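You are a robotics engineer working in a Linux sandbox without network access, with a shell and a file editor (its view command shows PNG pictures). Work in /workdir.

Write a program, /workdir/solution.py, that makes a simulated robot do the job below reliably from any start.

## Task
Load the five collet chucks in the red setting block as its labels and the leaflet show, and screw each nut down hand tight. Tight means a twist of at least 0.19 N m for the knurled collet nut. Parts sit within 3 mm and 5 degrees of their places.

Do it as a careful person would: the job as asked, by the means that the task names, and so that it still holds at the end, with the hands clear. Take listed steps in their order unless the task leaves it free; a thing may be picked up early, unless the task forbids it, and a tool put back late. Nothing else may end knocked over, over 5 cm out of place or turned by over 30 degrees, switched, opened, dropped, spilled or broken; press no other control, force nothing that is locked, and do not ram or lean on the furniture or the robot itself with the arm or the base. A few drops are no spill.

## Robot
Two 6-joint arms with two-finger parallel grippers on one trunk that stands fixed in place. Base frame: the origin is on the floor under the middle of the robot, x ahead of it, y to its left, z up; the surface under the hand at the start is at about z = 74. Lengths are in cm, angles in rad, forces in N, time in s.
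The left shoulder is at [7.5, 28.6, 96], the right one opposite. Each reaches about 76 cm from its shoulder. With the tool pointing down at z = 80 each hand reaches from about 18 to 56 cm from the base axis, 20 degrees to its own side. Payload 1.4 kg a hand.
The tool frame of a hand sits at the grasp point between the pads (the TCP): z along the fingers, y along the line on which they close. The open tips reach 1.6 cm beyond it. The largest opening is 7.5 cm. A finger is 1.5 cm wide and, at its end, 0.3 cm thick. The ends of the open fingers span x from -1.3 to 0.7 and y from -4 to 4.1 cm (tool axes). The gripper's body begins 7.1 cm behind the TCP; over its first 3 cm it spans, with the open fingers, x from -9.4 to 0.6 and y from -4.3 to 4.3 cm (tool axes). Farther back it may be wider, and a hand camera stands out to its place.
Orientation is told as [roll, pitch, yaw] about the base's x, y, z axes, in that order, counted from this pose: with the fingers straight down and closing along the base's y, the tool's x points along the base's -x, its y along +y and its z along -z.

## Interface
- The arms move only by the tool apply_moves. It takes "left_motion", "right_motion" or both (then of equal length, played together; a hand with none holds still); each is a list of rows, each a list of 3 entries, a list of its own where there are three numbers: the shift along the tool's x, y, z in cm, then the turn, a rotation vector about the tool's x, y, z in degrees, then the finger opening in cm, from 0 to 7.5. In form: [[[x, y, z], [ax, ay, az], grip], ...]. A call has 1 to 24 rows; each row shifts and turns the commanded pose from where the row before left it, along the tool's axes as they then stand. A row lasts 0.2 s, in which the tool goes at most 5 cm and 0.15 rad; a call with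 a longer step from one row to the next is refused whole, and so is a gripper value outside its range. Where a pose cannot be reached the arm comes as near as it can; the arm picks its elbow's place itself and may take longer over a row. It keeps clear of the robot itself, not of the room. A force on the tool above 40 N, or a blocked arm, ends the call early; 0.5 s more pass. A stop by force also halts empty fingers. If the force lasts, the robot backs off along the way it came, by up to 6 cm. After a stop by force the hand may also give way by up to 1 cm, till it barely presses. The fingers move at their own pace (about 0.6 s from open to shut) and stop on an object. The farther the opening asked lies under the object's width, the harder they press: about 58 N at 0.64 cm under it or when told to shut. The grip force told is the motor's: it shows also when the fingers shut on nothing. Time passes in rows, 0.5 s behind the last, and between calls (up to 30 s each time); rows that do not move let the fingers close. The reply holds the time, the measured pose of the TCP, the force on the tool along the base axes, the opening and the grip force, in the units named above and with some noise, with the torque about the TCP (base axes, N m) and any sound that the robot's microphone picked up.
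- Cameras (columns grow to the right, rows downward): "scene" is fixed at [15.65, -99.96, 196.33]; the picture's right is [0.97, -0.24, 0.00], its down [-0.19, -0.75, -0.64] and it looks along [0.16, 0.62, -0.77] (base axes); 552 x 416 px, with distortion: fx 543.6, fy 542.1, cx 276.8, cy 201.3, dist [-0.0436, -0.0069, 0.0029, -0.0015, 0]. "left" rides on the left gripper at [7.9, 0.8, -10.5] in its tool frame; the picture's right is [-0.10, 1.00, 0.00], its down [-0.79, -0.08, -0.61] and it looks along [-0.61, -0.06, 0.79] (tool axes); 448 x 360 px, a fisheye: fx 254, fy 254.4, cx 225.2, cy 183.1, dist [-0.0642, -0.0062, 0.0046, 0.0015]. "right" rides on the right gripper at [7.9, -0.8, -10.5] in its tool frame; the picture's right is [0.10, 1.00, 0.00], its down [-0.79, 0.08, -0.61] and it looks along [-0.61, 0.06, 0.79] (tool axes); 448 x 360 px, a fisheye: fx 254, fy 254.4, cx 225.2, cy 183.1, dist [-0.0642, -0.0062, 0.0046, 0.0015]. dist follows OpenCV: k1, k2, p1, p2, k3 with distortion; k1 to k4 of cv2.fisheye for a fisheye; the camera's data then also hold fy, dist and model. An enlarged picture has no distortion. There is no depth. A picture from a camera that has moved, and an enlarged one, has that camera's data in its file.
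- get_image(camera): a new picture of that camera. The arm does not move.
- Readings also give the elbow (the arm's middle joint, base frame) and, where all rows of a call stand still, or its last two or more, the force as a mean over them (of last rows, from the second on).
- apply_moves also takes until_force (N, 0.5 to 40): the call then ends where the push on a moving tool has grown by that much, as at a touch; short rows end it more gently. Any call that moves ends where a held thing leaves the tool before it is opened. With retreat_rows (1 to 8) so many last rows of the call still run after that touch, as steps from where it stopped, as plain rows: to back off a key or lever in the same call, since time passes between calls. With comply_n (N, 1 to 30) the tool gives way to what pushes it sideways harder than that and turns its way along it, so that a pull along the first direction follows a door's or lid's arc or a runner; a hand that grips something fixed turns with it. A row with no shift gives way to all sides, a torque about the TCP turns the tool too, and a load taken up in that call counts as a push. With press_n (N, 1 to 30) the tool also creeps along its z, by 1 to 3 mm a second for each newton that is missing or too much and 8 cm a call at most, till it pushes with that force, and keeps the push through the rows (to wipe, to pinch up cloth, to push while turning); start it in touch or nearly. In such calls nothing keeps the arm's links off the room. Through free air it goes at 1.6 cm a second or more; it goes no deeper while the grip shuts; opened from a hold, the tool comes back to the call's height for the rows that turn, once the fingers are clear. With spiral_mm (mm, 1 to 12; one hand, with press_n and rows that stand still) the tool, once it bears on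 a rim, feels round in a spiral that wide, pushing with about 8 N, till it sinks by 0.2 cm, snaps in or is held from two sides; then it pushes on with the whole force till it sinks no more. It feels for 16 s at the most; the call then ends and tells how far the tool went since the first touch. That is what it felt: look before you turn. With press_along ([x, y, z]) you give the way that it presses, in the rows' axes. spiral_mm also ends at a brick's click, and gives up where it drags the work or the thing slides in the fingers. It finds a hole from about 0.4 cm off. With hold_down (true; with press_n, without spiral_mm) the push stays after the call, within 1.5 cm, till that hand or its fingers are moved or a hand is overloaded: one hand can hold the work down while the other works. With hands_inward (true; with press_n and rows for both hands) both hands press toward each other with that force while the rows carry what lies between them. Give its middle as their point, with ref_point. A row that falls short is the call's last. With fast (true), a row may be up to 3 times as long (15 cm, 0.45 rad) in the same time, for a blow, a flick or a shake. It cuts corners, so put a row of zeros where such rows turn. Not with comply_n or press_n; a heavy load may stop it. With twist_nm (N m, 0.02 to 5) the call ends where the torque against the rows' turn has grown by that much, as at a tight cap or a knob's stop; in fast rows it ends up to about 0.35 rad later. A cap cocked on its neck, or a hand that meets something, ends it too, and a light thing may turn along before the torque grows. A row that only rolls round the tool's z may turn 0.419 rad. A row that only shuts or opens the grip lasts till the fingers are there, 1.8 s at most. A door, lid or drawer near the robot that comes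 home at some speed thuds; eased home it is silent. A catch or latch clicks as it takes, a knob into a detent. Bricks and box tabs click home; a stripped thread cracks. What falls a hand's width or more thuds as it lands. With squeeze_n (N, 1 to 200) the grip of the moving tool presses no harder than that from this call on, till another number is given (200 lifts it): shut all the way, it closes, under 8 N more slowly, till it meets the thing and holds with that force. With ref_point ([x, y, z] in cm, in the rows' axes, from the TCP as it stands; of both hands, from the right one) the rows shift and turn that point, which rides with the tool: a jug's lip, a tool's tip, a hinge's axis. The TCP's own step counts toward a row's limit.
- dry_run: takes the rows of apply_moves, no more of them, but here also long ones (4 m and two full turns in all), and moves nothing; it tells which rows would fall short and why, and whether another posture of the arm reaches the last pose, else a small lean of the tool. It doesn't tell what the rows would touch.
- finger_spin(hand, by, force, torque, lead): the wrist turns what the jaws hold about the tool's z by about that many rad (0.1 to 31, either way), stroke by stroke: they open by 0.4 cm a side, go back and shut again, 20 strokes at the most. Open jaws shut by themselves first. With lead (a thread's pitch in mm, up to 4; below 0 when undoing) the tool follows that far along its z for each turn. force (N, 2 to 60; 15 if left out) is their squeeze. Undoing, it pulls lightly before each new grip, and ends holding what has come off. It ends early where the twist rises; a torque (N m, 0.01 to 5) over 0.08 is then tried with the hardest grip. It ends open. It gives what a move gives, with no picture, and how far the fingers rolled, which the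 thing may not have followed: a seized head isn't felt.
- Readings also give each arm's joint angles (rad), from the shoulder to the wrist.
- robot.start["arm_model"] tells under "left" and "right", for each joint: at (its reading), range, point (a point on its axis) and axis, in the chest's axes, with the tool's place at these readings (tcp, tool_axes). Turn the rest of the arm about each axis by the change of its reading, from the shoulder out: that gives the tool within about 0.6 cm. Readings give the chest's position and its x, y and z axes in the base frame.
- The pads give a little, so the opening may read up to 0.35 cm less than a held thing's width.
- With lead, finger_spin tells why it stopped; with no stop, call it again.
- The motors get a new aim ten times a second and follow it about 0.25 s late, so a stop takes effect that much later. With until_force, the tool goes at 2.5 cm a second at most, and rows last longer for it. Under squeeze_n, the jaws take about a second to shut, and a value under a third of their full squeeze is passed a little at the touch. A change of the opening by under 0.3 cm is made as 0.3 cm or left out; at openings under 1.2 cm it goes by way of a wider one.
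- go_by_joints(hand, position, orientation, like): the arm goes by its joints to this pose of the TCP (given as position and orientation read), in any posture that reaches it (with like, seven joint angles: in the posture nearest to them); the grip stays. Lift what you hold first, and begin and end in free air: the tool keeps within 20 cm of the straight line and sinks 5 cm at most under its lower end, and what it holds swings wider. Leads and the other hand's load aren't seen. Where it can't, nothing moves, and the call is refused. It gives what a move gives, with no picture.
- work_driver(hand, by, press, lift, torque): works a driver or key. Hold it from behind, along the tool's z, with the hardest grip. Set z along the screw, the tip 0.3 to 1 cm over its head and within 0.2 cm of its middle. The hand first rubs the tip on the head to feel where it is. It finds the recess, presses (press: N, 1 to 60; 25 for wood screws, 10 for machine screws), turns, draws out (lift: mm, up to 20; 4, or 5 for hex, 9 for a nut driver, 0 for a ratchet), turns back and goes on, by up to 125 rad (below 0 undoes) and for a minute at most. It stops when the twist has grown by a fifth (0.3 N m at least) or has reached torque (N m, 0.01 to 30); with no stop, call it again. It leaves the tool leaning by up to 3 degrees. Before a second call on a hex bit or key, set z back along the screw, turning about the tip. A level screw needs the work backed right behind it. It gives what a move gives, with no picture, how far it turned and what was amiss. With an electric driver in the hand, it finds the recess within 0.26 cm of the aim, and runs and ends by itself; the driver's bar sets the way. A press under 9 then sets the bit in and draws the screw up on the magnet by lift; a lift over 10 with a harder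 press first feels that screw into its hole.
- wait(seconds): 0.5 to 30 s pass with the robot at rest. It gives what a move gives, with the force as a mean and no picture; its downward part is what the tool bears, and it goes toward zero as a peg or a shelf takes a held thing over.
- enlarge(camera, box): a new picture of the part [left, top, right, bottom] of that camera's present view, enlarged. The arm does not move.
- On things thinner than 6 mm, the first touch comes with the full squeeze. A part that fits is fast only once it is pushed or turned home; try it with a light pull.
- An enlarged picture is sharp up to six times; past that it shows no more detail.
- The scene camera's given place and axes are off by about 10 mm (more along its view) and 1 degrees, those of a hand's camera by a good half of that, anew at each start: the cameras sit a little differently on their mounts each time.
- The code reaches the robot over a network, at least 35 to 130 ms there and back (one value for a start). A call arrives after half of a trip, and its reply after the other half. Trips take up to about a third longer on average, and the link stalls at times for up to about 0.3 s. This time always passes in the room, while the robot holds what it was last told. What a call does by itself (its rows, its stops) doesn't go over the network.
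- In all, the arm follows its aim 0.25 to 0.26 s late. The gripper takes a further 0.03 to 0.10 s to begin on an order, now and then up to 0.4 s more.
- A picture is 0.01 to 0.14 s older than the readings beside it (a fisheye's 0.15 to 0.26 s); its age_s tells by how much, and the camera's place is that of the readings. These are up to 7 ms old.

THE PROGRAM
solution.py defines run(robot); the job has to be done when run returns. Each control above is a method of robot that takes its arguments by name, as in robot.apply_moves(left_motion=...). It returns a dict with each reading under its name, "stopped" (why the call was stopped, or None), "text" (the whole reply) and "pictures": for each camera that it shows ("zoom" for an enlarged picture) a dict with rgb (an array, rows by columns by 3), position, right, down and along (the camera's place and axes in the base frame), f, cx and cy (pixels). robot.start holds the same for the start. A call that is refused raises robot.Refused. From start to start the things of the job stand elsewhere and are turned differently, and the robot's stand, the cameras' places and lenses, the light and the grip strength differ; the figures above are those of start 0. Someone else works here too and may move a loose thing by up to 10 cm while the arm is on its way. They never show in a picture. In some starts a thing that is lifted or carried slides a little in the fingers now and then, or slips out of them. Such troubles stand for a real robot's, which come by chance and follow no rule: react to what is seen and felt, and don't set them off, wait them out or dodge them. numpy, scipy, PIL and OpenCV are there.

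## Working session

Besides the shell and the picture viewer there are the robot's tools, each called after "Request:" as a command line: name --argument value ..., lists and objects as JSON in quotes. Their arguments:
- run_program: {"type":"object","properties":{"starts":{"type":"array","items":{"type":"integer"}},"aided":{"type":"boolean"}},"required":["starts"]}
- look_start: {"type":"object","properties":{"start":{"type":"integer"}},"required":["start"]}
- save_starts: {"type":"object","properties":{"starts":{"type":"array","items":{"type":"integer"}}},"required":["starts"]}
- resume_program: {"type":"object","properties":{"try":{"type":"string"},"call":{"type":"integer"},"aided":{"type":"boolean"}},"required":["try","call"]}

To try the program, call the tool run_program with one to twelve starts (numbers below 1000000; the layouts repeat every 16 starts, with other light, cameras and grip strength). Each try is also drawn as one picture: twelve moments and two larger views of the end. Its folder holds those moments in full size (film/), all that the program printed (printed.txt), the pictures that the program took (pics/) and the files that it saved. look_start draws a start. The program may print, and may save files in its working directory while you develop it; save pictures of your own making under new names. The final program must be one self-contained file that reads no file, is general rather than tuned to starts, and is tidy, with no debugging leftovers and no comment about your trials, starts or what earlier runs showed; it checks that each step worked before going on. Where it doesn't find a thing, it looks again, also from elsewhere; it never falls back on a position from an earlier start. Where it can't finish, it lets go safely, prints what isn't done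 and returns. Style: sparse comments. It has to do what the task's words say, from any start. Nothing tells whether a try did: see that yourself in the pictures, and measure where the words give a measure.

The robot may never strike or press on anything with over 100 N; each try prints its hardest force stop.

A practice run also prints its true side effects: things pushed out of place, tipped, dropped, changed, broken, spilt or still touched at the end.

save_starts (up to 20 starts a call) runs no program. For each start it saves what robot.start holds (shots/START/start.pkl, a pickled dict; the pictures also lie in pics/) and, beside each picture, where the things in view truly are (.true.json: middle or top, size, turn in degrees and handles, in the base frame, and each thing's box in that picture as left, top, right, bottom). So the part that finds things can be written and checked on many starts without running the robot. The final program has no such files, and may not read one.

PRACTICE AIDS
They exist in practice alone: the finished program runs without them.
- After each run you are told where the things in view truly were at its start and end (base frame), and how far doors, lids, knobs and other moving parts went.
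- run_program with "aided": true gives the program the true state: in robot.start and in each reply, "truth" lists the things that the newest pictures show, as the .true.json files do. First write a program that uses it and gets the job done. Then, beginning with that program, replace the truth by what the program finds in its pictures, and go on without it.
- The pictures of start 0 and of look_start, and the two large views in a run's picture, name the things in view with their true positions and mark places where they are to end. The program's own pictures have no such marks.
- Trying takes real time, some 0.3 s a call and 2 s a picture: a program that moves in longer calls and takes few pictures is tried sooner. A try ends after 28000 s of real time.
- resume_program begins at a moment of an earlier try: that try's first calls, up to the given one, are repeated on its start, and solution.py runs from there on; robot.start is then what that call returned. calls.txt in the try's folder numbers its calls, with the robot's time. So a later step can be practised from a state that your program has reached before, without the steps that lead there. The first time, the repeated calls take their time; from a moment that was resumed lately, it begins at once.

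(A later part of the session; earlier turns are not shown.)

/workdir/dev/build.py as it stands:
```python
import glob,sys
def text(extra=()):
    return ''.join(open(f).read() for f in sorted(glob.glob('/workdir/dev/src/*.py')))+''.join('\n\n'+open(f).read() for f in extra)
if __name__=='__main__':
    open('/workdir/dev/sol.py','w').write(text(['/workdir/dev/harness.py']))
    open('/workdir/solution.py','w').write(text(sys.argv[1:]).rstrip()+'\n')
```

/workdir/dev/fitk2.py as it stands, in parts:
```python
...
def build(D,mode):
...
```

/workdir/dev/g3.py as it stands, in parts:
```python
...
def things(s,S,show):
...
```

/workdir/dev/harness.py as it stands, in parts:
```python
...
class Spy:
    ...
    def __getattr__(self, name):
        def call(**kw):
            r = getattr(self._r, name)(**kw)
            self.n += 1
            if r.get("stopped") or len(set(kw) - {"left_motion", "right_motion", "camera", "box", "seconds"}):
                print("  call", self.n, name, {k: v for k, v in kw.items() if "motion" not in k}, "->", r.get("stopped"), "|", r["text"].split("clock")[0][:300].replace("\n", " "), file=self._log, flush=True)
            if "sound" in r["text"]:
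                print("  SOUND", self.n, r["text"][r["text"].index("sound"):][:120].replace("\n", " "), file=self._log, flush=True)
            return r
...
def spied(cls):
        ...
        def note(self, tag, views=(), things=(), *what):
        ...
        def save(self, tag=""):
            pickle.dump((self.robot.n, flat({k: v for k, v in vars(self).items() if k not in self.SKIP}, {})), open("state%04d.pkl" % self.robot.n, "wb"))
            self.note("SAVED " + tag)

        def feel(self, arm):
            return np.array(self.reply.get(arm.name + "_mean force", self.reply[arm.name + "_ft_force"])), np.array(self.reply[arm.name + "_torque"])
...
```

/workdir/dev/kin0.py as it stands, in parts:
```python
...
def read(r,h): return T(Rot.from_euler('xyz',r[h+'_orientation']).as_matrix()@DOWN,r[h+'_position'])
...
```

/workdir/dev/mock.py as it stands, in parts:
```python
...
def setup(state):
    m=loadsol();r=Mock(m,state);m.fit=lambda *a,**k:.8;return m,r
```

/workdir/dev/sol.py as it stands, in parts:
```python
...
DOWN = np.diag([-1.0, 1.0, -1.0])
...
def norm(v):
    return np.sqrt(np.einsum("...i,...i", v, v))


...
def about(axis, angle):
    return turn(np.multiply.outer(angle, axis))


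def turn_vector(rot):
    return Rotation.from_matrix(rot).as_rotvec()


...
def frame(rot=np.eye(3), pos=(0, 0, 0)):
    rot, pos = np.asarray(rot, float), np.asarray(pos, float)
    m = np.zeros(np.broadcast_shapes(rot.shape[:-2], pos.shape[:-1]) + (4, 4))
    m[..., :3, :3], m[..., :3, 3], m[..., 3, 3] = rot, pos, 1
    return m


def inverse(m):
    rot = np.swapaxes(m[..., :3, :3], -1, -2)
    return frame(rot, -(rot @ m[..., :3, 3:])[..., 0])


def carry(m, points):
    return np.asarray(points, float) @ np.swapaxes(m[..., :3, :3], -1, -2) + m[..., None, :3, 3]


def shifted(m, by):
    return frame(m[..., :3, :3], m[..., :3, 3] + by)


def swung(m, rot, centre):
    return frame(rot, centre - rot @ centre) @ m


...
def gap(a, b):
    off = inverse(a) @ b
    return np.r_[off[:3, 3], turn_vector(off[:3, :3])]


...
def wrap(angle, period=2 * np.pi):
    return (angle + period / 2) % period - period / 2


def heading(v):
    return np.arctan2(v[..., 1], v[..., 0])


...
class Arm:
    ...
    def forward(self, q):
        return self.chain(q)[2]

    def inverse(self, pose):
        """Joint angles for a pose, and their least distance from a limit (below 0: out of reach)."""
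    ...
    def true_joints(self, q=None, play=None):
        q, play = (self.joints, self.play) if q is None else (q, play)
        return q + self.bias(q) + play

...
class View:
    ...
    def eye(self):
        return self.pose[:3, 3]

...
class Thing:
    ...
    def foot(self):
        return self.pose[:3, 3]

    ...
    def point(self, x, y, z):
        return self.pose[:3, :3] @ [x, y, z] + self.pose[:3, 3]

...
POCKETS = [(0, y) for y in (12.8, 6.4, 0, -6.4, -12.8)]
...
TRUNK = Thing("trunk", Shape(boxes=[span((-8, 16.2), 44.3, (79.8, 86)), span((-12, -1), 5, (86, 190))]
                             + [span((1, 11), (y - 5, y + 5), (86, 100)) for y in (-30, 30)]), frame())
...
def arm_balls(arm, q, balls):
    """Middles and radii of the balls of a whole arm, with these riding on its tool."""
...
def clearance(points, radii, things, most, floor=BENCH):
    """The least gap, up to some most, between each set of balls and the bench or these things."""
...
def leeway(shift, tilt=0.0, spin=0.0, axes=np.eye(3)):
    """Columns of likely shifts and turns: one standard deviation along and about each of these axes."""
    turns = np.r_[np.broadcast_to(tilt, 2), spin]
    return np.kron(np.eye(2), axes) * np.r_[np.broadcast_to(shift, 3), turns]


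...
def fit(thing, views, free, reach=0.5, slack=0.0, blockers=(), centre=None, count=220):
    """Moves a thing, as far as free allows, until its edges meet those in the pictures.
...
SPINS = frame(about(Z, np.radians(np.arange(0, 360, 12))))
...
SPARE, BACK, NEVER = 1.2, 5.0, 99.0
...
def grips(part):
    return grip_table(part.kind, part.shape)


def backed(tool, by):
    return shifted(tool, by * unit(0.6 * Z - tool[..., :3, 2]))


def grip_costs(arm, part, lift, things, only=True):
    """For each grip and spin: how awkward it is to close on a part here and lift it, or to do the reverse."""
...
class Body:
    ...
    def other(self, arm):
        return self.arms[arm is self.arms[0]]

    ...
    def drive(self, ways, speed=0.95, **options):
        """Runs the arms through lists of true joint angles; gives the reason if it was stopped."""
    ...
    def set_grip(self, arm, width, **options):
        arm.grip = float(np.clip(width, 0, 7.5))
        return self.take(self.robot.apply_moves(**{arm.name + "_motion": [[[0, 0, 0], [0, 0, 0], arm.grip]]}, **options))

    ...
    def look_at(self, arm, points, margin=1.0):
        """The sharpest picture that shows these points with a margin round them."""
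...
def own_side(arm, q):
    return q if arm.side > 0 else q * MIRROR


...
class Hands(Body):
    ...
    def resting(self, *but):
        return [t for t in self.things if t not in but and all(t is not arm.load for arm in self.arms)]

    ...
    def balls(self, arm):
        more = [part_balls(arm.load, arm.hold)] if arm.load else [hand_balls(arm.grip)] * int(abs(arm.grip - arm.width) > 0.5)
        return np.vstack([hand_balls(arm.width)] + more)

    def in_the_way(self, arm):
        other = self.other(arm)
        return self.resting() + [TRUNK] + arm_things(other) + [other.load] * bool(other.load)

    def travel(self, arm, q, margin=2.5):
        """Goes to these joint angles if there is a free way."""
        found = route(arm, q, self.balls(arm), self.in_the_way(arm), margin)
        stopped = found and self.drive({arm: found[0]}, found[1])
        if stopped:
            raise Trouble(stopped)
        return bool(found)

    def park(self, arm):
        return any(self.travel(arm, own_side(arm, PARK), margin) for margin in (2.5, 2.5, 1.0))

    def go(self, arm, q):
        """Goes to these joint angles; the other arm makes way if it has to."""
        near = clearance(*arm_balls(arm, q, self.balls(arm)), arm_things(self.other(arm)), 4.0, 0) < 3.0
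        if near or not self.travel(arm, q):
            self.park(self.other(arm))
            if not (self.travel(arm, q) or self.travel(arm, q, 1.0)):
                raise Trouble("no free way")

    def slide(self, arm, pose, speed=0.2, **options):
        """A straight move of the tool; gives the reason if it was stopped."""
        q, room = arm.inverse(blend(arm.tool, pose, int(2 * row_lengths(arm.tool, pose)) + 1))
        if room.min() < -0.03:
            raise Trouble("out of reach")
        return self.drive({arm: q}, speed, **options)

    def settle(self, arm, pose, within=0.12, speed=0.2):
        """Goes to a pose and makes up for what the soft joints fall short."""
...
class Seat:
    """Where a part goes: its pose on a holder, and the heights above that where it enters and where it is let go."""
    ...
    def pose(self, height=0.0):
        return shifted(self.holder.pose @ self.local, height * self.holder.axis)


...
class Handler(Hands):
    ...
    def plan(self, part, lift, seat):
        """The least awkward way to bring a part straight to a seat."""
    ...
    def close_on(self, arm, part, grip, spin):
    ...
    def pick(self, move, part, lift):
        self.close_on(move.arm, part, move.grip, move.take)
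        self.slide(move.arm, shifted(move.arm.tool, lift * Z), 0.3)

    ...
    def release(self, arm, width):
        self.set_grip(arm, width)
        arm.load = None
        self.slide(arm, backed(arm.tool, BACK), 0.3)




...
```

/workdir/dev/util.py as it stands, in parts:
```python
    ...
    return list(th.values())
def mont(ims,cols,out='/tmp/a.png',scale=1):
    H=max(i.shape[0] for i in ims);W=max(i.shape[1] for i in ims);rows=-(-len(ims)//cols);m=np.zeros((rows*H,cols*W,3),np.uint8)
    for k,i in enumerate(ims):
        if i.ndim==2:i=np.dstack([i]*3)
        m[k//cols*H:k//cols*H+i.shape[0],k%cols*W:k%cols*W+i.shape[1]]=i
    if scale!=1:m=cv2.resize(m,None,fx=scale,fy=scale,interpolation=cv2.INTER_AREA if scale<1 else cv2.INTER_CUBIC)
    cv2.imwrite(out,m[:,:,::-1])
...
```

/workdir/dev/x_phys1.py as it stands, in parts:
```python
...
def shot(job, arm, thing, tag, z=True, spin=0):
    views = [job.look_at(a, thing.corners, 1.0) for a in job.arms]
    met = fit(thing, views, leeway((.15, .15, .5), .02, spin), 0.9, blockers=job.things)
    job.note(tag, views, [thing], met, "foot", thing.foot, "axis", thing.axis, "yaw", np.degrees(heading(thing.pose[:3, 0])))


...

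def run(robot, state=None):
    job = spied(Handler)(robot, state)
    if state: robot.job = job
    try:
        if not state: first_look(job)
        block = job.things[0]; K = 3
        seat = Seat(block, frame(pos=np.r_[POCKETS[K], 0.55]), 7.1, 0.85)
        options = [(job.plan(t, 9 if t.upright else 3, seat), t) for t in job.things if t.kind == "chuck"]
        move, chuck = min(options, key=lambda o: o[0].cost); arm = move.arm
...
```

```bash
cd /workdir/runs; tail -n +3 008_start0/log.txt | cut -c1-260
```

```text
[37 t40 r120 c33] plan 0.62 right 88 chuck@[43.   0.8 76.1] [ 0. 40.  0.]
[39 t75 r146 c34] n001_pregrasp 0.79 [-0.01  0.    0.04]
[44 t81 r153 c34] closed 2.65 2.72 [-0.16  0.09  0.12  0.   -0.   -0.  ]
[49 t94 r178 c35] n002_aim 0.60 0.68 [ 0.03 -0.03 -0.33] [ 0.28 -1.44 -0.01] [ 0.65 -1.78  0.62] [-4.24  0.16  0.  ]
[52 t96 r184 c35] n003_aim 0.72 0.74 [0.12 0.05 0.02] [0.17 0.22 0.07] [-0.12 -0.17  0.1 ] [-0.74  0.02  0.  ]
[55 t98 r188 c36] n004_aim 0.72 0.75 [ 0.01 -0.02 -0.01] [0.   0.04 0.16] [-0.09  0.07  0.03] [-0.21 -0.05  0.  ]
[55 t98 r188 c36] SAVED chuck hover
[56 t101 r191 c36] lower 3 went 2.67 sum [ 0.1  -0.02 -2.67] foot [ 51.44 -16.47  80.15] [ 1.1  0.2 -4.6] [0.06 0.01 0.01] None
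[57 t103 r196 c36] lower 3 went 3.07 sum [ 0.14 -0.24 -5.74] foot [ 51.48 -16.68  77.08] [ 0.6  0.5 -5.5] [ 0.03  0.03 -0.01] None
[58 t104 r197 c36] lower 0.50 went 0.43 sum [ 0.2  -0.21 -6.17] foot [ 51.56 -16.64  76.65] [-6.1 -3.5 -3.4] [0.05 0.05 0.  ] None
[59 t106 r199 c36] lower 0.50 went 0.43 sum [ 0.21 -0.22 -6.6 ] foot [ 51.59 -16.64  76.22] [-1.7 -0.2 -4. ] [ 0.01  0.01 -0.06] None
[60 t107 r201 c36] lower 0.50 went 0.32 sum [ 0.22 -0.22 -6.92] foot [ 51.61 -16.63  75.9 ] [-0.8  1.  -3.8] [ 0.05  0.02 -0.01] None
[61 t108 r204 c36] lower 0.50 went 0.52 sum [ 0.22 -0.22 -7.44] foot [ 51.59 -16.65  75.38] [-2.2  0.7 -3.3] [ 0.06  0.   -0.01] None
[62 t109 r206 c36] lower 0.50 went 0.04 sum [ 0.23 -0.22 -7.48] foot [ 51.62 -16.63  75.34] [-0.8  2.7 -1. ] [ 0.16  0.13 -0.01] None
[69 t112 r215 c36] n005_chuck_in 0.73 foot [ 51.21 -16.3   75.59] axis [ 0.01 -0.    1.  ] yaw 120.19
[69 t112 r215 c36] SAVED chuck on keys
[69 t112 r215 c36] turnplan 0.26 right 59.82 [  0. -10.   0.]
[72 t120 r224 c36] n006_pregrasp 0.80 [ 0.24 -0.09 -0.02]
[78 t127 r231 c36] closed 2.63 2.72 [ 0.12 -0.11  0.36  0.    0.   -0.  ]
  call 79 apply_moves {'press_n': 4, 'press_along': [0.15761853430683406, 0.001375457817499288, 0.9874991168381585]} -> None | 
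[79 t130 r237 c36] turn 48.36 [ 0.76 -0.42 47.58] foot [-0.21  0.11 -0.13] [-10.5  -2.5   2.1] [ 0.02  0.19 -0.11] None
  call 80 apply_moves {'press_n': 4, 'press_along': [0.16185403547619745, -0.012696745084156994, 0.9867330256263318]} -> None | 
[80 t132 r241 c36] turn 52.37 [ 0.75 -0.53 51.26] foot [-0.18  0.1  -0.12] [ 0.4 -0.1  6.1] [-0.1   0.29 -0.06] None
  call 81 apply_moves {'press_n': 4, 'press_along': [0.1640862230086048, -0.012575846046278346, 0.9863658345220335]} -> None | 
[81 t133 r244 c36] turn 56.38 [ 0.75 -0.63 55.46] foot [-0.09  0.02 -0.1 ] [6.8 3.2 6.6] [-0.14  0.27 -0.16] None
  call 82 apply_moves {'press_n': 4, 'press_along': [0.16613496501091812, -0.012527129231148848, 0.9860234502441632]} -> None | 
[82 t135 r248 c36] turn 60.39 [ 0.48 -0.36 59.63] foot [-0.15 -0.18 -0.89] [-3.8 -1.7  1.2] [-0.13  0.03 -0.05] None
[86 t139 r255 c37] n007_chuck_turned 0.69 foot [ 51.11 -16.58  74.78] axis [0.02 0.01 1.  ] yaw 177.51
[86 t139 r255 c37] SAVED chuck down
[86 t139 r255 c37] plan 0.66 right 97 collet10@[ 30.  -43.2  75.8] [ 0. 10.  0.]
[89 t147 r263 c37] n008_pregrasp 0.80 [ 0.06 -0.05  0.04]
[94 t153 r268 c37] closed 1.81 1.95 [ 0.06 -0.01  0.03  0.    0.   -0.  ]
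[98 t158 r280 c37] n009_aim 0.79 0.89 [-0.08  0.09  0.25] [-0.56  0.18 -0.01] [ 0.11  0.3  -1.1 ] [1.24 0.6  0.  ]
[103 t162 r288 c37] n010_aim 0.82 0.87 [-0.01  0.08 -0.02] [-0.17  0.23  0.  ] [ 0.05 -0.23  0.04] [ 0.31 -0.08  0.  ]
[108 t165 r295 c38] n011_aim 0.80 0.88 [-0.01 -0.04 -0.03] [ 0.23 -0.13  0.  ] [ 0.03  0.06 -0.15] [-0.31 -0.28  0.  ]
[113 t168 r301 c38] n012_aim 0.80 0.85 [ 0.02 -0.06 -0.03] [ 0.05  0.02 -0.  ] [-0.04  0.24  0.14] [0.13 0.04 0.  ]
[116 t170 r306 c38] SAVED collet hover
[117 t172 r307 c38] lower 0.50 went 0.49 sum [-0.08 -0.01 -0.49] foot [ 51.24 -16.21  87.45] [ 1.8  0.5 -0.1] [-0.02  0.06  0.01] None
[118 t173 r309 c38] lower 0.50 went 0.17 sum [-0.01 -0.   -0.66] foot [ 51.32 -16.2   87.27] [ 3.1 -1.4  1.2] [-0.03 -0.03 -0.01] None
[119 t174 r311 c38] lower 0.50 went 0.56 sum [-0.13 -0.03 -1.22] foot [ 51.19 -16.22  86.71] [ 0.7  0.1 -0.3] [ 0.01 -0.02 -0.01] None
[120 t176 r313 c38] lower 0.42 went 0.48 sum [-0.12 -0.05 -1.7 ] foot [ 51.2  -16.25  86.23] [-6.5 -0.9 -0.9] [ 0.03  0.   -0.03] None
[124 t178 r317 c38] n013_collet_in 0.81 foot [ 51.32 -16.38  85.1 ] axis [-0.01  0.    1.  ] yaw 0.01
[124 t178 r318 c38] SAVED collet in
[124 t178 r318 c38] plan 0.12 right 114 cutter10@[ 47.2 -33.5  78.4] [  0. -20.   0.]
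[127 t186 r325 c38] n014_pregrasp 0.77 [ 0.06 -0.05  0.01]
[130 t190 r330 c38] closed 0.87 1.00 [ 0.06 -0.   -0.03 -0.   -0.    0.  ]
[135 t198 r345 c38] n015_aim 0.82 0.92 [0.03 0.14 0.18] [0.15 0.33 0.01] [ 0.05 -0.   -1.55] [-0.08  0.34 -0.  ]
[135 t198 r345 c38] SAVED cutter hover
[136 t199 r347 c38] lower 0.50 went 0.62 sum [ 0.11  0.09 -0.62] foot [ 51.34 -16.28  90.29] [-0.5  0.7  0.9] [0.01 0.01 0.  ] None
[137 t201 r350 c38] lower 0.50 went 0.68 sum [ 0.11  0.13 -1.3 ] foot [ 51.33 -16.25  89.61] [0.5 0.  0.9] [ 0.03 -0.01  0.04] None
[138 t202 r352 c38] lower 0.50 went 0.47 sum [ 0.14  0.13 -1.77] foot [ 51.35 -16.24  89.14] [4.9 0.5 1.5] [0.02 0.06 0.02] None
[139 t203 r354 c38] lower 0.50 went 0.47 sum [ 0.13  0.12 -2.24] foot [ 51.33 -16.26  88.67] [ 2.4 -0.5  0.6] [0.04 0.   0.04] None
[140 t204 r356 c38] lower 0.46 went 0.63 sum [ 0.12  0.06 -2.87] foot [ 51.31 -16.33  88.04] [ 2.3 -0.3  0.2] [0.01 0.02 0.02] None
[144 t207 r362 c39] n016_cutter_in 0.67 foot [ 51.25 -16.63  85.22] axis [ 0. -0.  1.] yaw 0.01
[144 t207 r362 c39] SAVED cutter in
[144 t207 r362 c39] plan 0.37 right 115 nut@[ 33.  -17.8  75.1] [  0. -20.   0.]
[146 t211 r367 c39] n017_pregrasp 0.77 [0.06 0.07 0.02]
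[150 t216 r374 c39] closed 3.35 3.50 [ 0.09  0.01  0.02 -0.    0.   -0.  ]
[154 t221 r386 c39] n018_aim 0.73 0.50 [-0.05 -0.21  0.12] [ 1.03 -0.21 -0.04] [ 0.15  0.04 -1.37] [-1.2   0.73  0.01]
[159 t225 r396 c40] n019_aim 0.80 0.62 [ 0.05  0.05 -0.11] [ 0.86 -1.08  0.02] [-0.03 -0.09  0.16] [-0.86  0.95  0.01]
[164 t229 r405 c40] n020_aim 0.81 0.59 [-0.07 -0.13  0.07] [-1.51  1.8  -0.04] [ 0.09  0.13 -0.  ] [ 2.07 -1.59 -0.01]
[169 t233 r414 c40] n021_aim 0.80 0.61 [-0.    0.02  0.  ] [-0.93  0.28 -0.  ] [ 0.03 -0.08 -0.27] [ 0.83  0.13 -0.  ]
[172 t236 r420 c40] SAVED nut hover
[173 t238 r422 c40] lower 1.50 went 1.50 sum [-0.01 -0.02 -1.5 ] foot [ 51.24 -16.68  92.27] [2.3 0.1 0.3] [-0.05  0.03  0.03] None
[174 t240 r425 c40] lower 1.50 went 1.31 sum [ 0.06 -0.01 -2.81] foot [ 51.32 -16.66  90.96] [2.5 1.1 0.9] [ 0.    0.02 -0.06] None
[175 t242 r428 c40] lower 1.50 went 1.36 sum [ 0.08 -0.02 -4.17] foot [ 51.35 -16.67  89.6 ] [ 1.7  0.3 -0.4] [-0.02  0.02  0.  ] None
[176 t243 r430 c40] lower 1.50 went 1.32 sum [ 0.05 -0.04 -5.49] foot [ 51.33 -16.69  88.27] [ 0.1 -0.2  0.3] [-0.03  0.02 -0.03] None
[177 t244 r432 c40] lower 0.30 went 0.34 sum [-0.01 -0.06 -5.83] foot [ 51.26 -16.71  87.94] [ 1.3 -0.5 -0.2] [-0.01  0.04 -0.01] None
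[178 t246 r434 c40] lower 0.30 went 0.21 sum [ 0.06 -0.05 -6.04] foot [ 51.33 -16.69  87.73] [-0.6  0.1  0.4] [-0.01  0.03  0.04] None
[179 t247 r436 c40] lower 0.30 went 0.29 sum [ 0.02 -0.04 -6.33] foot [ 51.3  -16.68  87.44] [4.8 0.4 0.4] [-0.05  0.07  0.06] None
[180 t248 r439 c40] lower 0.30 went 0.36 sum [-0.04 -0.06 -6.69] foot [ 51.23 -16.71  87.08] [-0.2  0.  -0.2] [-0.08  0.1   0.02] None
[181 t249 r442 c40] lower 0.24 went 0.02 sum [-0.03 -0.06 -6.71] foot [ 51.24 -16.71  87.06] [1.5 0.4 2.1] [-0.17  0.13  0.03] None
[181 t249 r442 c40] SAVED nut down
[185 t252 r447 c40] n022_nut_on 0.49 foot [ 51.14 -16.54  87.11] axis [0.03 0.02 1.  ] yaw 11.98
[185 t252 r447 c40] SAVED nut on
```

```bash
cd /workdir/runs; tail -n +3 008_start13/log.txt | cut -c1-300 | head -22; echo; tail -n +3 008_start9/log.txt | cut -c1-400 | grep -v '\^\^\|File'
```

```text
[37 t39 r122 c34] plan 0.62 right 79 chuck@[32.8 11.2 76.1] [ 0. 50.  0.]
[39 t74 r149 c34] n001_pregrasp 0.82 [-0.04  0.06  0.13]
[45 t81 r156 c34] closed 2.67 2.72 [-0.15 -0.09  0.03  0.   -0.    0.  ]
[49 t88 r171 c34] n002_aim 0.84 0.92 [ 0.23 -0.06 -0.05] [-0.16 -3.89 -0.4 ] [ 1.18 -1.45  0.93] [-2.13 -0.14  0.  ]
[54 t91 r179 c35] n003_aim 0.79 0.54 [ 0.13 -0.31 -0.01] [-0.89 -1.49 -0.15] [-0.3   0.19 -0.17] [1.45 0.96 0.  ]
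[59 t95 r187 c35] n004_aim 0.71 0.55 [ 0.14 -0.39 -0.25] [-1.16 -1.21 -0.61] [-0.08  0.53  0.35] [1.76 0.29 0.  ]
[62 t97 r191 c35] n005_aim 0.74 0.70 [-0.17  0.3   0.19] [0.85 1.88 0.27] [ 0.26 -0.33 -0.13] [-1.7  -1.24  0.  ]
[65 t101 r198 c35] SAVED chuck hover
[66 t104 r202 c35] lower 3 went 2.71 sum [ 0.15  0.15 -2.71] foot [50.4  -6.63 79.94] [ 0.1  0.3 -4.2] [ 0.   -0.01 -0.01] None
[67 t106 r205 c35] lower 3 went 2.97 sum [ 0.33  0.29 -5.69] foot [50.57 -6.52 76.96] [ 3.9  5.1 -5.6] [-0.05  0.1   0.02] None
[68 t107 r208 c35] lower 0.50 went 0.49 sum [ 0.31  0.19 -6.18] foot [50.53 -6.64 76.47] [ 0.2  0.  -4.1] [-0.04  0.02  0.03] None
[69 t108 r210 c35] lower 0.50 went 0.62 sum [ 0.26  0.11 -6.8 ] foot [50.44 -6.77 75.85] [-0.9  1.5 -3.8] [-0.05  0.03 -0.01] None
[70 t110 r211 c35] lower 0.50 went 0.40 sum [ 0.21  0.05 -7.2 ] foot [50.36 -6.87 75.45] [-2.   0.8 -3. ] [-0.01  0.13  0.  ] None
[71 t111 r214 c35] lower 0.50 went 0.03 sum [ 0.21  0.04 -7.23] foot [50.37 -6.88 75.42] [-2.2  0.1 -1.1] [0.06 0.32 0.01] None
[78 t114 r223 c36] n006_chuck_in 0.61 foot [50.34 -6.55 75.52] axis [0. 0. 1.] yaw 124.92
[78 t114 r223 c36] SAVED chuck on keys
[78 t114 r223 c36] turnplan 0.31 right 55.11 [  0. -20.   0.]
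[80 t120 r230 c36] n007_pregrasp 0.70 [ 0.11 -0.37 -0.01]
[86 t127 r237 c36] closed 2.64 2.72 [-0.    0.04 -0.01 -0.    0.    0.  ]
  call 87 apply_moves {'press_n': 4, 'press_along': [0.32349882961469145, -0.0021766249756311144, 0.9462260668249115]} -> None | 
[87 t130 r243 c36] turn 43.65 [ 0.09 -0.67 42.4 ] foot [ 0.14  0.17 -0.06] [-2.   0.4  4. ] [ 0.   -0.01 -0.17] None
  call 88 apply_moves {'press_n': 4, 'press_along': [0.33432764910672136, -0.000933812358408564, 0.9424564451658005]} -> None | 

[37 t40 r118 c32] plan 1.70 left 200 chuck@[32.6  9.4 76.2] [  0. -90.   0.]
[40 t79 r149 c32] n001_pregrasp 0.86 [ 0.02 -0.08 -0.03]
[46 t85 r156 c32] closed 2.66 2.72 [ 0.26  0.06  0.23 -0.    0.    0.  ]
[51 t94 r175 c33] n002_aim 0.60 0.54 [-1.3   1.01 -0.  ] [ 0.58  8.56 -0.73] [ 3.93 -2.62  3.16] [-10.44 -14.03   0.  ]
  call 53 apply_moves {} -> stopped in row 6 (left hand): the arm was blocked; the commanded pose is now the measured one | 
Traceback (most recent call last):
<run_path>.Trouble: stopped in row 6 (left hand): the arm was blocked; the commanded pose is now the measured one
```

```bash
cd /workdir/runs; tail -n +25 008_start13/log.txt | cut -c1-200 | grep -v "lower\|call" | head -24; cat > /workdir/dev/m.py <<'E'
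import sys,glob,cv2,numpy as np
d=sys.argv[1];cols=int(sys.argv[2]);ims=[]
for k in sys.argv[3:]:
    for f in sorted(glob.glob(f'/workdir/runs/{d}/n{int(k):03d}_*.jpg')):
        im=cv2.imread(f)
        for j in range(im.shape[1]//448):
            x=im[:,448*j:448*j+448].copy();cv2.putText(x,f.split('/')[-1][:-4],(4,16),0,.55,(0,255,255),2);ims.append(x)
ims+=[ims[0]*0]*(-len(ims)%cols)
m=np.vstack([np.hstack(ims[i:i+cols]) for i in range(0,len(ims),cols)])
sc=min(1,1500/m.shape[1]);cv2.imwrite('/tmp/a.png',cv2.resize(m,None,fx=sc,fy=sc,interpolation=cv2.INTER_AREA))
E
python3 /workdir/dev/m.py 008_start0 4 2 7 10 15 19 22
```

```text
[88 t132 r246 c36] turn 47.66 [ 0.16 -0.93 46.72] foot [ 0.14  0.33 -0.08] [-5.  -1.6  4.7] [ 0.04 -0.01 -0.08] None
[89 t133 r249 c36] turn 51.67 [ 0.26 -1.01 50.58] foot [ 0.11  0.36 -0.08] [-1.8  0.9  6.6] [ 0.03  0.17 -0.1 ] None
[90 t135 r252 c36] turn 55.68 [ 0.46 -1.24 54.29] foot [ 0.11  0.45 -0.09] [-0.8  0.3  7.3] [ 0.03  0.17 -0.06] None
[91 t137 r255 c36] turn 59.69 [ 0.46 -1.09 58.8 ] foot [ 0.09  0.45 -0.11] [-5.3 -2.2  5.2] [ 0.   -0.14 -0.1 ] None
[92 t139 r258 c36] turn 63.70 [ 0.52 -1.34 62.32] foot [ 0.11  0.51 -0.12] [-2.8 -0.9  7.3] [-0.03  0.32 -0.08] None
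[93 t140 r261 c36] turn 67.72 [ 0.76 -1.38 66.23] foot [ 0.07  0.61 -0.1 ] [-0.3  0.5  6.8] [ 0.    0.19 -0.16] None
[97 t144 r268 c36] n008_chuck_turned 0.33 foot [50.6  -6.44 74.96] axis [-0.02 -0.    1.  ] yaw -165.91
[97 t144 r268 c36] SAVED chuck down
[97 t144 r268 c36] plan 0.76 right 91 collet10@[ 38.4 -46.2  75.9] [ 0. 20.  0.]
[100 t152 r281 c36] n009_pregrasp 0.16 [-0.46 -0.43  0.  ]
[107 t162 r296 c36] closed 4.46 1.95 [ 0.14  0.07 -0.35 -0.    0.02 -0.  ]
[113 t178 r320 c37] n010_aim 0.13 0.25 [-0.11  0.06  0.06] [ 1.62 -2.01 -0.02] [ 1.8  -0.47  0.07] [ 0.36 -2.67  0.  ]
[118 t181 r327 c37] n011_aim 0.16 0.30 [ 0.03  0.08 -0.01] [ 0.23  1.06 -0.  ] [-0.04 -0.01  0.17] [-0.83  0.13  0.  ]
[118 t181 r327 c37] SAVED collet hover
[126 t189 r339 c37] n012_collet_in 0.16 foot [50.07 -6.58 84.59] axis [0.01 0.02 1.  ] yaw 0.02
[126 t189 r339 c37] SAVED collet in
[126 t189 r339 c37] plan 0.16 right 114 cutter10@[ 48.1 -27.1  78.4] [  0. -20.   0.]
[128 t193 r345 c37] n013_pregrasp 0.40 [0.11 0.01 0.  ]
[135 t202 r363 c37] closed 4.46 1.00 [-0.25  0.04 -0.38  0.   -0.   -0.  ]
[139 t207 r378 c38] n014_aim 0.31 0.39 [ 0.18  0.32 -0.15] [2.13 0.44 0.04] [1.27 4.24 0.18] [ 0.1  -7.05  0.12]
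[144 t212 r388 c38] n015_aim 0.19 0.31 [-0.23 -0.09 -0.09] [-2.79 -0.14  0.01] [0.27 0.16 0.49] [ 2.2  -2.21  0.02]
[149 t216 r397 c38] n016_aim 0.20 0.26 [ 0.11 -0.07  0.07] [ 0.93 -0.77 -0.02] [-0.33 -0.07 -0.52] [-0.59  1.76 -0.03]
[154 t220 r404 c38] n017_aim 0.18 0.25 [-0.17 -0.04 -0.03] [-0.57  0.83 -0.01] [0.12 0.05 0.14] [-0.22 -1.21  0.02]
[157 t223 r409 c38] SAVED cutter hover
```

View /tmp/a.png

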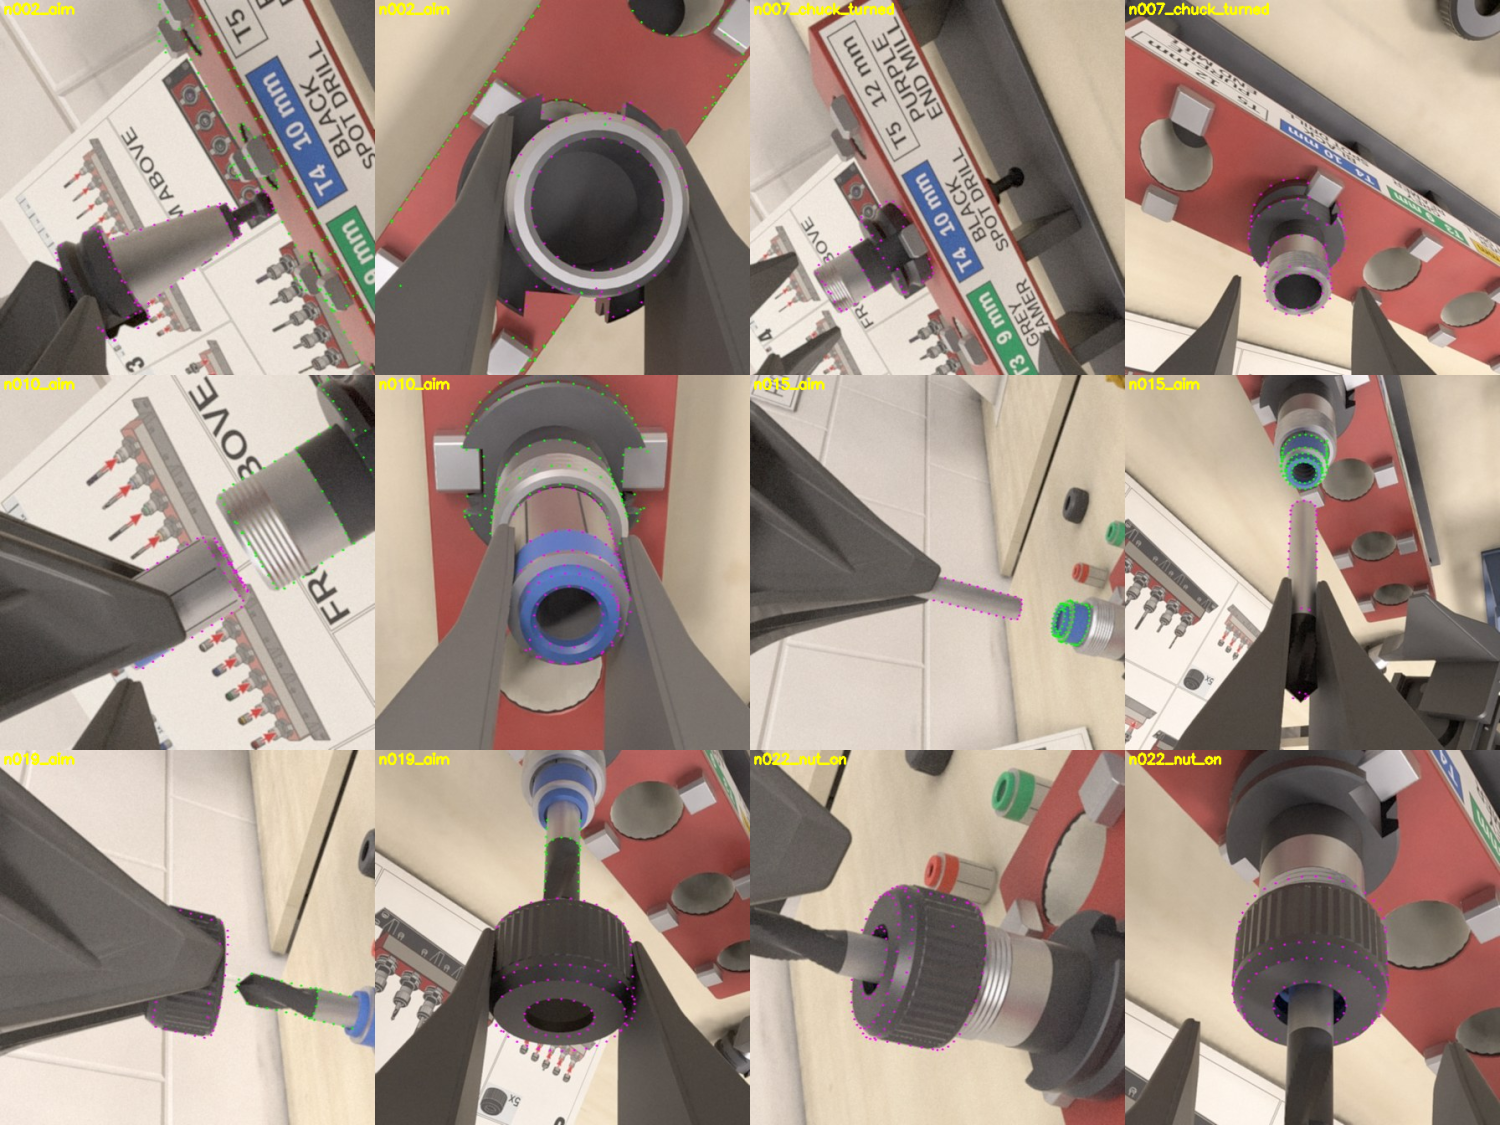

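```bash
cd /workdir/runs; python3 /workdir/dev/m.py 008_start13 4 3 6 7 8 9; cp /tmp/a.png /tmp/b.png; python3 /workdir/dev/m.py 008_start9 4 1 2; python3 - <<'E'
import cv2,numpy as np
a=cv2.imread('/tmp/b.png');b=cv2.imread('/tmp/a.png');cv2.imwrite('/tmp/a.png',np.vstack([a,b]))
E
grep -n "^9[3-9] " 008_start13/calls.txt | cut -c1-200
```

```text
93:93 140.5 s apply_moves
94:94 142.0 s apply_moves
95:95 143.8 s apply_moves
96:96 143.9 s enlarge
97:97 144.1 s enlarge
98:98 149.7 s apply_moves
99:99 151.9 s apply_moves
```

View /tmp/a.png

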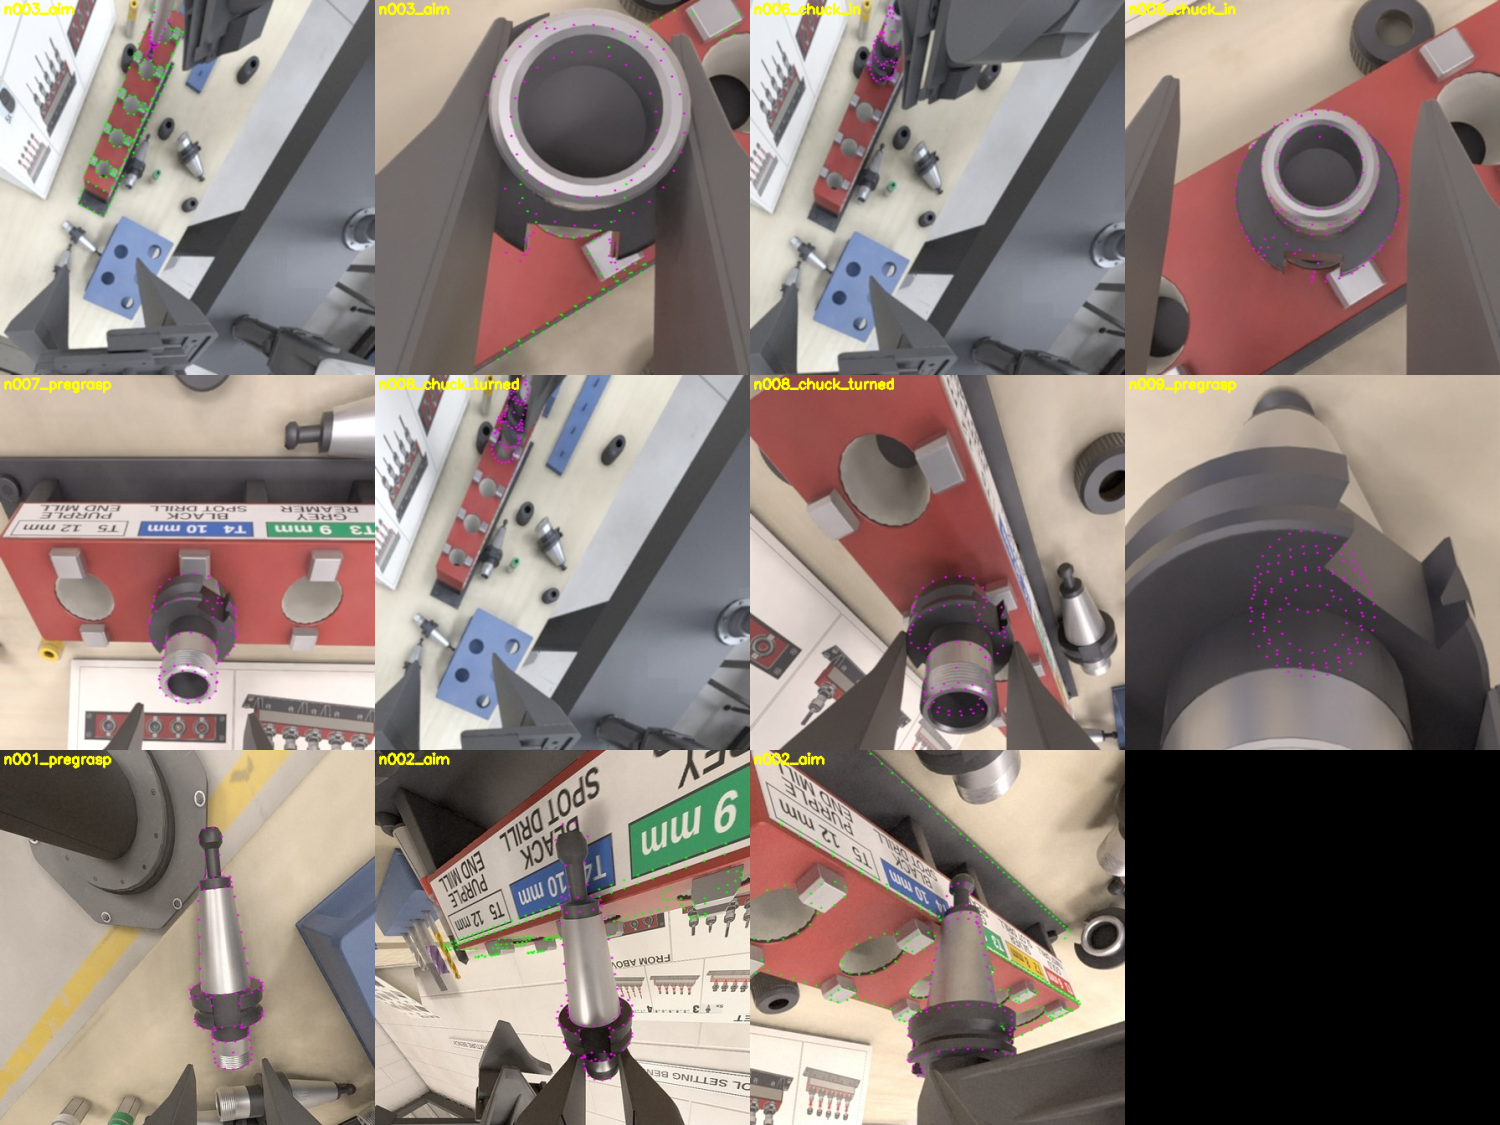

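```bash
cd /workdir/dev
python3 - <<'E'
p='/workdir/dev/harness.py';s=open(p).read()
s=s.replace("            self.n += 1\n            if r.get","            self.n += 1\n            if name != 'enlarge':\n                with open('moves.pkl', 'ab') as f: pickle.dump((self.n, name, kw, {k: v for k, v in r.items() if k not in ('pictures', 'truth')}), f)\n            if r.get")
s=s.replace('''{k: v for k, v in kw.items() if "motion" not in k}, "->", r.get("stopped"), "|", r["text"].split("clock")[0][:300].replace("\\n", " "), file''','''{k: v for k, v in kw.items() if "motion" not in k and k not in ("press_along", "ref_point")}, "->", r.get("stopped"), file''')
s=s.replace('''if r.get("stopped") or len(set(kw) - {"left_motion", "right_motion", "camera", "box", "seconds"}):''','''if r.get("stopped"):''')
open(p,'w').write(s)
p='/workdir/dev/x_phys1.py';s=open(p).read()
open('/workdir/dev/x_common.py','w').write(s[:s.index('def run(')])
E
cat > x_phys2.py <<'E'
def droop_test(job):
    block = job.things[0]
    seat = Seat(block, frame(pos=np.r_[POCKETS[3], 0.75]), 7.1, 0.85)
    move, chuck = min([(job.plan(t, 3, seat), t) for t in job.things if t.kind == "chuck"], key=lambda o: o[0].cost); arm = move.arm
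    job.park(job.other(arm)); job.pick(move, chuck, 12); job.note("hold", [], [], arm, arm.hold.tolist()); job.save("held")
    rng = np.random.default_rng(1); n = 0
    while n < 22:
        q = own_side(arm, rng.uniform([-.9, -.3, .7, -.8, -1.2, -1.8], [.5, 1.2, 2.4, 1.4, 1.2, 1.8]))
        if norm(q - arm.true_joints()) > 1.8 or clearance(*arm_balls(arm, q, job.balls(arm)), job.in_the_way(arm), 12) < 11 or arm.forward(q)[2, 2] > .1 or arm.forward(q)[0, 3] < 30: continue
        if job.travel(arm, q, 4):
            n += 1; job.note("pose", [], [], np.degrees(arm.true_joints() - q))


def thread_test(job):
    arm = job.arms[1]; nut = [t for t in job.things if t.kind == "nut" and t.foot[2] > 85][0]
    chuck = [t for t in job.things if t.kind == "chuck" and t.upright][0]
    nut.pose = frame(pos=np.r_[chuck.foot[:2], 87.1]); n = 8
    c = grip_costs(arm, nut, 0.3, job.resting(nut) + [TRUNK]) + grips(nut)[2][:, None]
    c = np.max([np.roll(c, i, 1) for i in range(n + 1)], 0); g, sp = np.unravel_index(c.argmin(), c.shape)
    job.note("turnplan", [], [], c[g, sp], np.degrees(turn_vector(grips(nut)[0][g][:3, :3] @ DOWN)))
    job.close_on(arm, nut, g, sp); centre = nut.foot.copy(); arm.load = None; t00 = arm.tool.copy(); total = 0
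    for stroke in range(22):
        t0 = arm.tool.copy(); job.set_grip(arm, 0, squeeze_n=12); w = arm.width
        way = [arm.inverse(shifted(swung(arm.tool, about(Z, -b), centre), -0.1 * b * Z))[0] for b in np.linspace(0, np.radians(12 * n), 10)[1:]]
        st = job.drive({arm: way}, .6, twist_nm=.35)
        d = np.degrees(turn_vector(arm.tool[:3, :3] @ t0[:3, :3].T)); total += d[2]
        job.note("stroke", [], [], stroke, w, arm.width, d, total, "z", arm.tool[2, 3] - t00[2, 3], *job.feel(arm), st)
        job.set_grip(arm, 4.6); dz = arm.tool[2, 3] - t00[2, 3]
        views = [job.look_at(a, nut.corners, 1.0) for a in job.arms[:1]]
        fit(chuck, views, leeway(0), .45, .2, job.things); met = fit(nut, views, leeway((.02, .02, .2), .005), .4, blockers=job.things)
        job.note("nut", views, [nut, chuck], met, nut.foot - chuck.foot)
        if st and stroke > 0: break
        goal = shifted(t00, (nut.foot[2] - centre[2]) * Z)
        job.drive({arm: [arm.inverse(swung(goal, about(Z, -b), centre))[0] for b in np.linspace(-np.radians(d[2]), 0, 10)]}, .9)
    job.slide(arm, backed(arm.tool, BACK), .3); job.save("end")


def key_test(job):
    block = job.things[0]; chuck = [t for t in job.things if t.kind == "chuck" and t.upright][0]; arm = job.arms[1]
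    need = wrap(heading(block.pose[:3, 0]) - heading(chuck.pose[:3, 0]), np.pi); centre = block.point(*POCKETS[3], 1.6)
    chuck.pose = frame(about(Z, heading(chuck.pose[:3, 0])), centre)
    n = int(abs(need) / np.radians(12)) + 2; sign = int(np.sign(need))
    c = grip_costs(arm, chuck.at(shifted(chuck.pose, -.85 * Z)), 1.0, job.resting(chuck) + [TRUNK]) + grips(chuck)[2][:, None]
    c = np.max([np.roll(c, -sign * i, 1) for i in range(n + 1)], 0); g, sp = np.unravel_index(c.argmin(), c.shape)
    tool = chuck.pose @ SPINS[sp] @ grips(chuck)[0][g]; arm.grip = 3.9
    job.go(arm, arm.inverse(backed(tool, BACK))[0]); view = job.look_at(arm, chuck.corners, 2.0); before = view.eye.copy()
    met = fit(block, [view], leeway(0), .45, .25, job.things); shift = view.eye - before
    job.note("block", [view], [chuck, block], met, shift)
    tool = shifted(tool, -shift); centre = centre - shift
    job.settle(arm, backed(tool, 1.5), .25, .3); job.settle(arm, tool); job.set_grip(arm, 0); t0 = arm.tool.copy(); job.note("closed", [], [], gap(tool, t0))
    at = 0
    for to, down, speed in ((abs(need) - .2, 0, .6), (abs(need) + .2, .5, .12), (abs(need) - .2, .5, .12), (abs(need) + .2, .5, .12)):
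        way = [arm.inverse(shifted(swung(t0, about(Z, sign * b), centre), -down * Z))[0] for b in np.linspace(at, to, 12)[1:]]
        st = job.drive({arm: way}, speed); at = sign * turn_vector(arm.tool[:3, :3] @ t0[:3, :3].T)[2]
        job.note("turn", [], [], np.degrees(to), np.degrees(turn_vector(arm.tool[:3, :3] @ t0[:3, :3].T)), carry(arm.tool @ inverse(t0), [centre])[0] - centre, *job.feel(arm), st)
        if arm.tool[2, 3] < t0[2, 3] - .45: break
    job.release(arm, 3.9); shot(job, arm, chuck, "chuck_turned", spin=.3)


def run(robot):
    where = os.getcwd().split("start")[-1]; R = "/workdir/runs/008_start"
    state, test = {"0": (R + "0/state0185.pkl", thread_test), "13": (R + "13/state0078.pkl", key_test), "9": (R + "9/state0037.pkl", droop_test)}[getattr(robot, "where", where).split("_")[0]]
    job = spied(Handler)(robot, state); robot.job = job
    try: test(job)
    except Exception:
        traceback.print_exc(file=job.log); job.log.flush(); print("failed")
E
sed -i 's/; robot.job = job$/\n    if hasattr(robot, "where"): robot.job = job/' x_phys2.py
python3 build.py harness.py x_common.py x_phys2.py; cat > q.py <<'E'
import mock,os,glob,numpy as np
os.chdir('/tmp/m')
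for s,n in((0,185),(13,78),(9,37)):
    for f in glob.glob('*'):os.remove(f)
    m,r=mock.setup(f'/workdir/runs/008_start{s}/state{n:04d}.pkl');r.where=str(s);m.run(r);print(open('log.txt').read()[-300:])
E
python3 q.py
```

```text
Still running in the background as job /tmp/bash_jobs.1000/2c6c3077bee8 (pid 3119).
```

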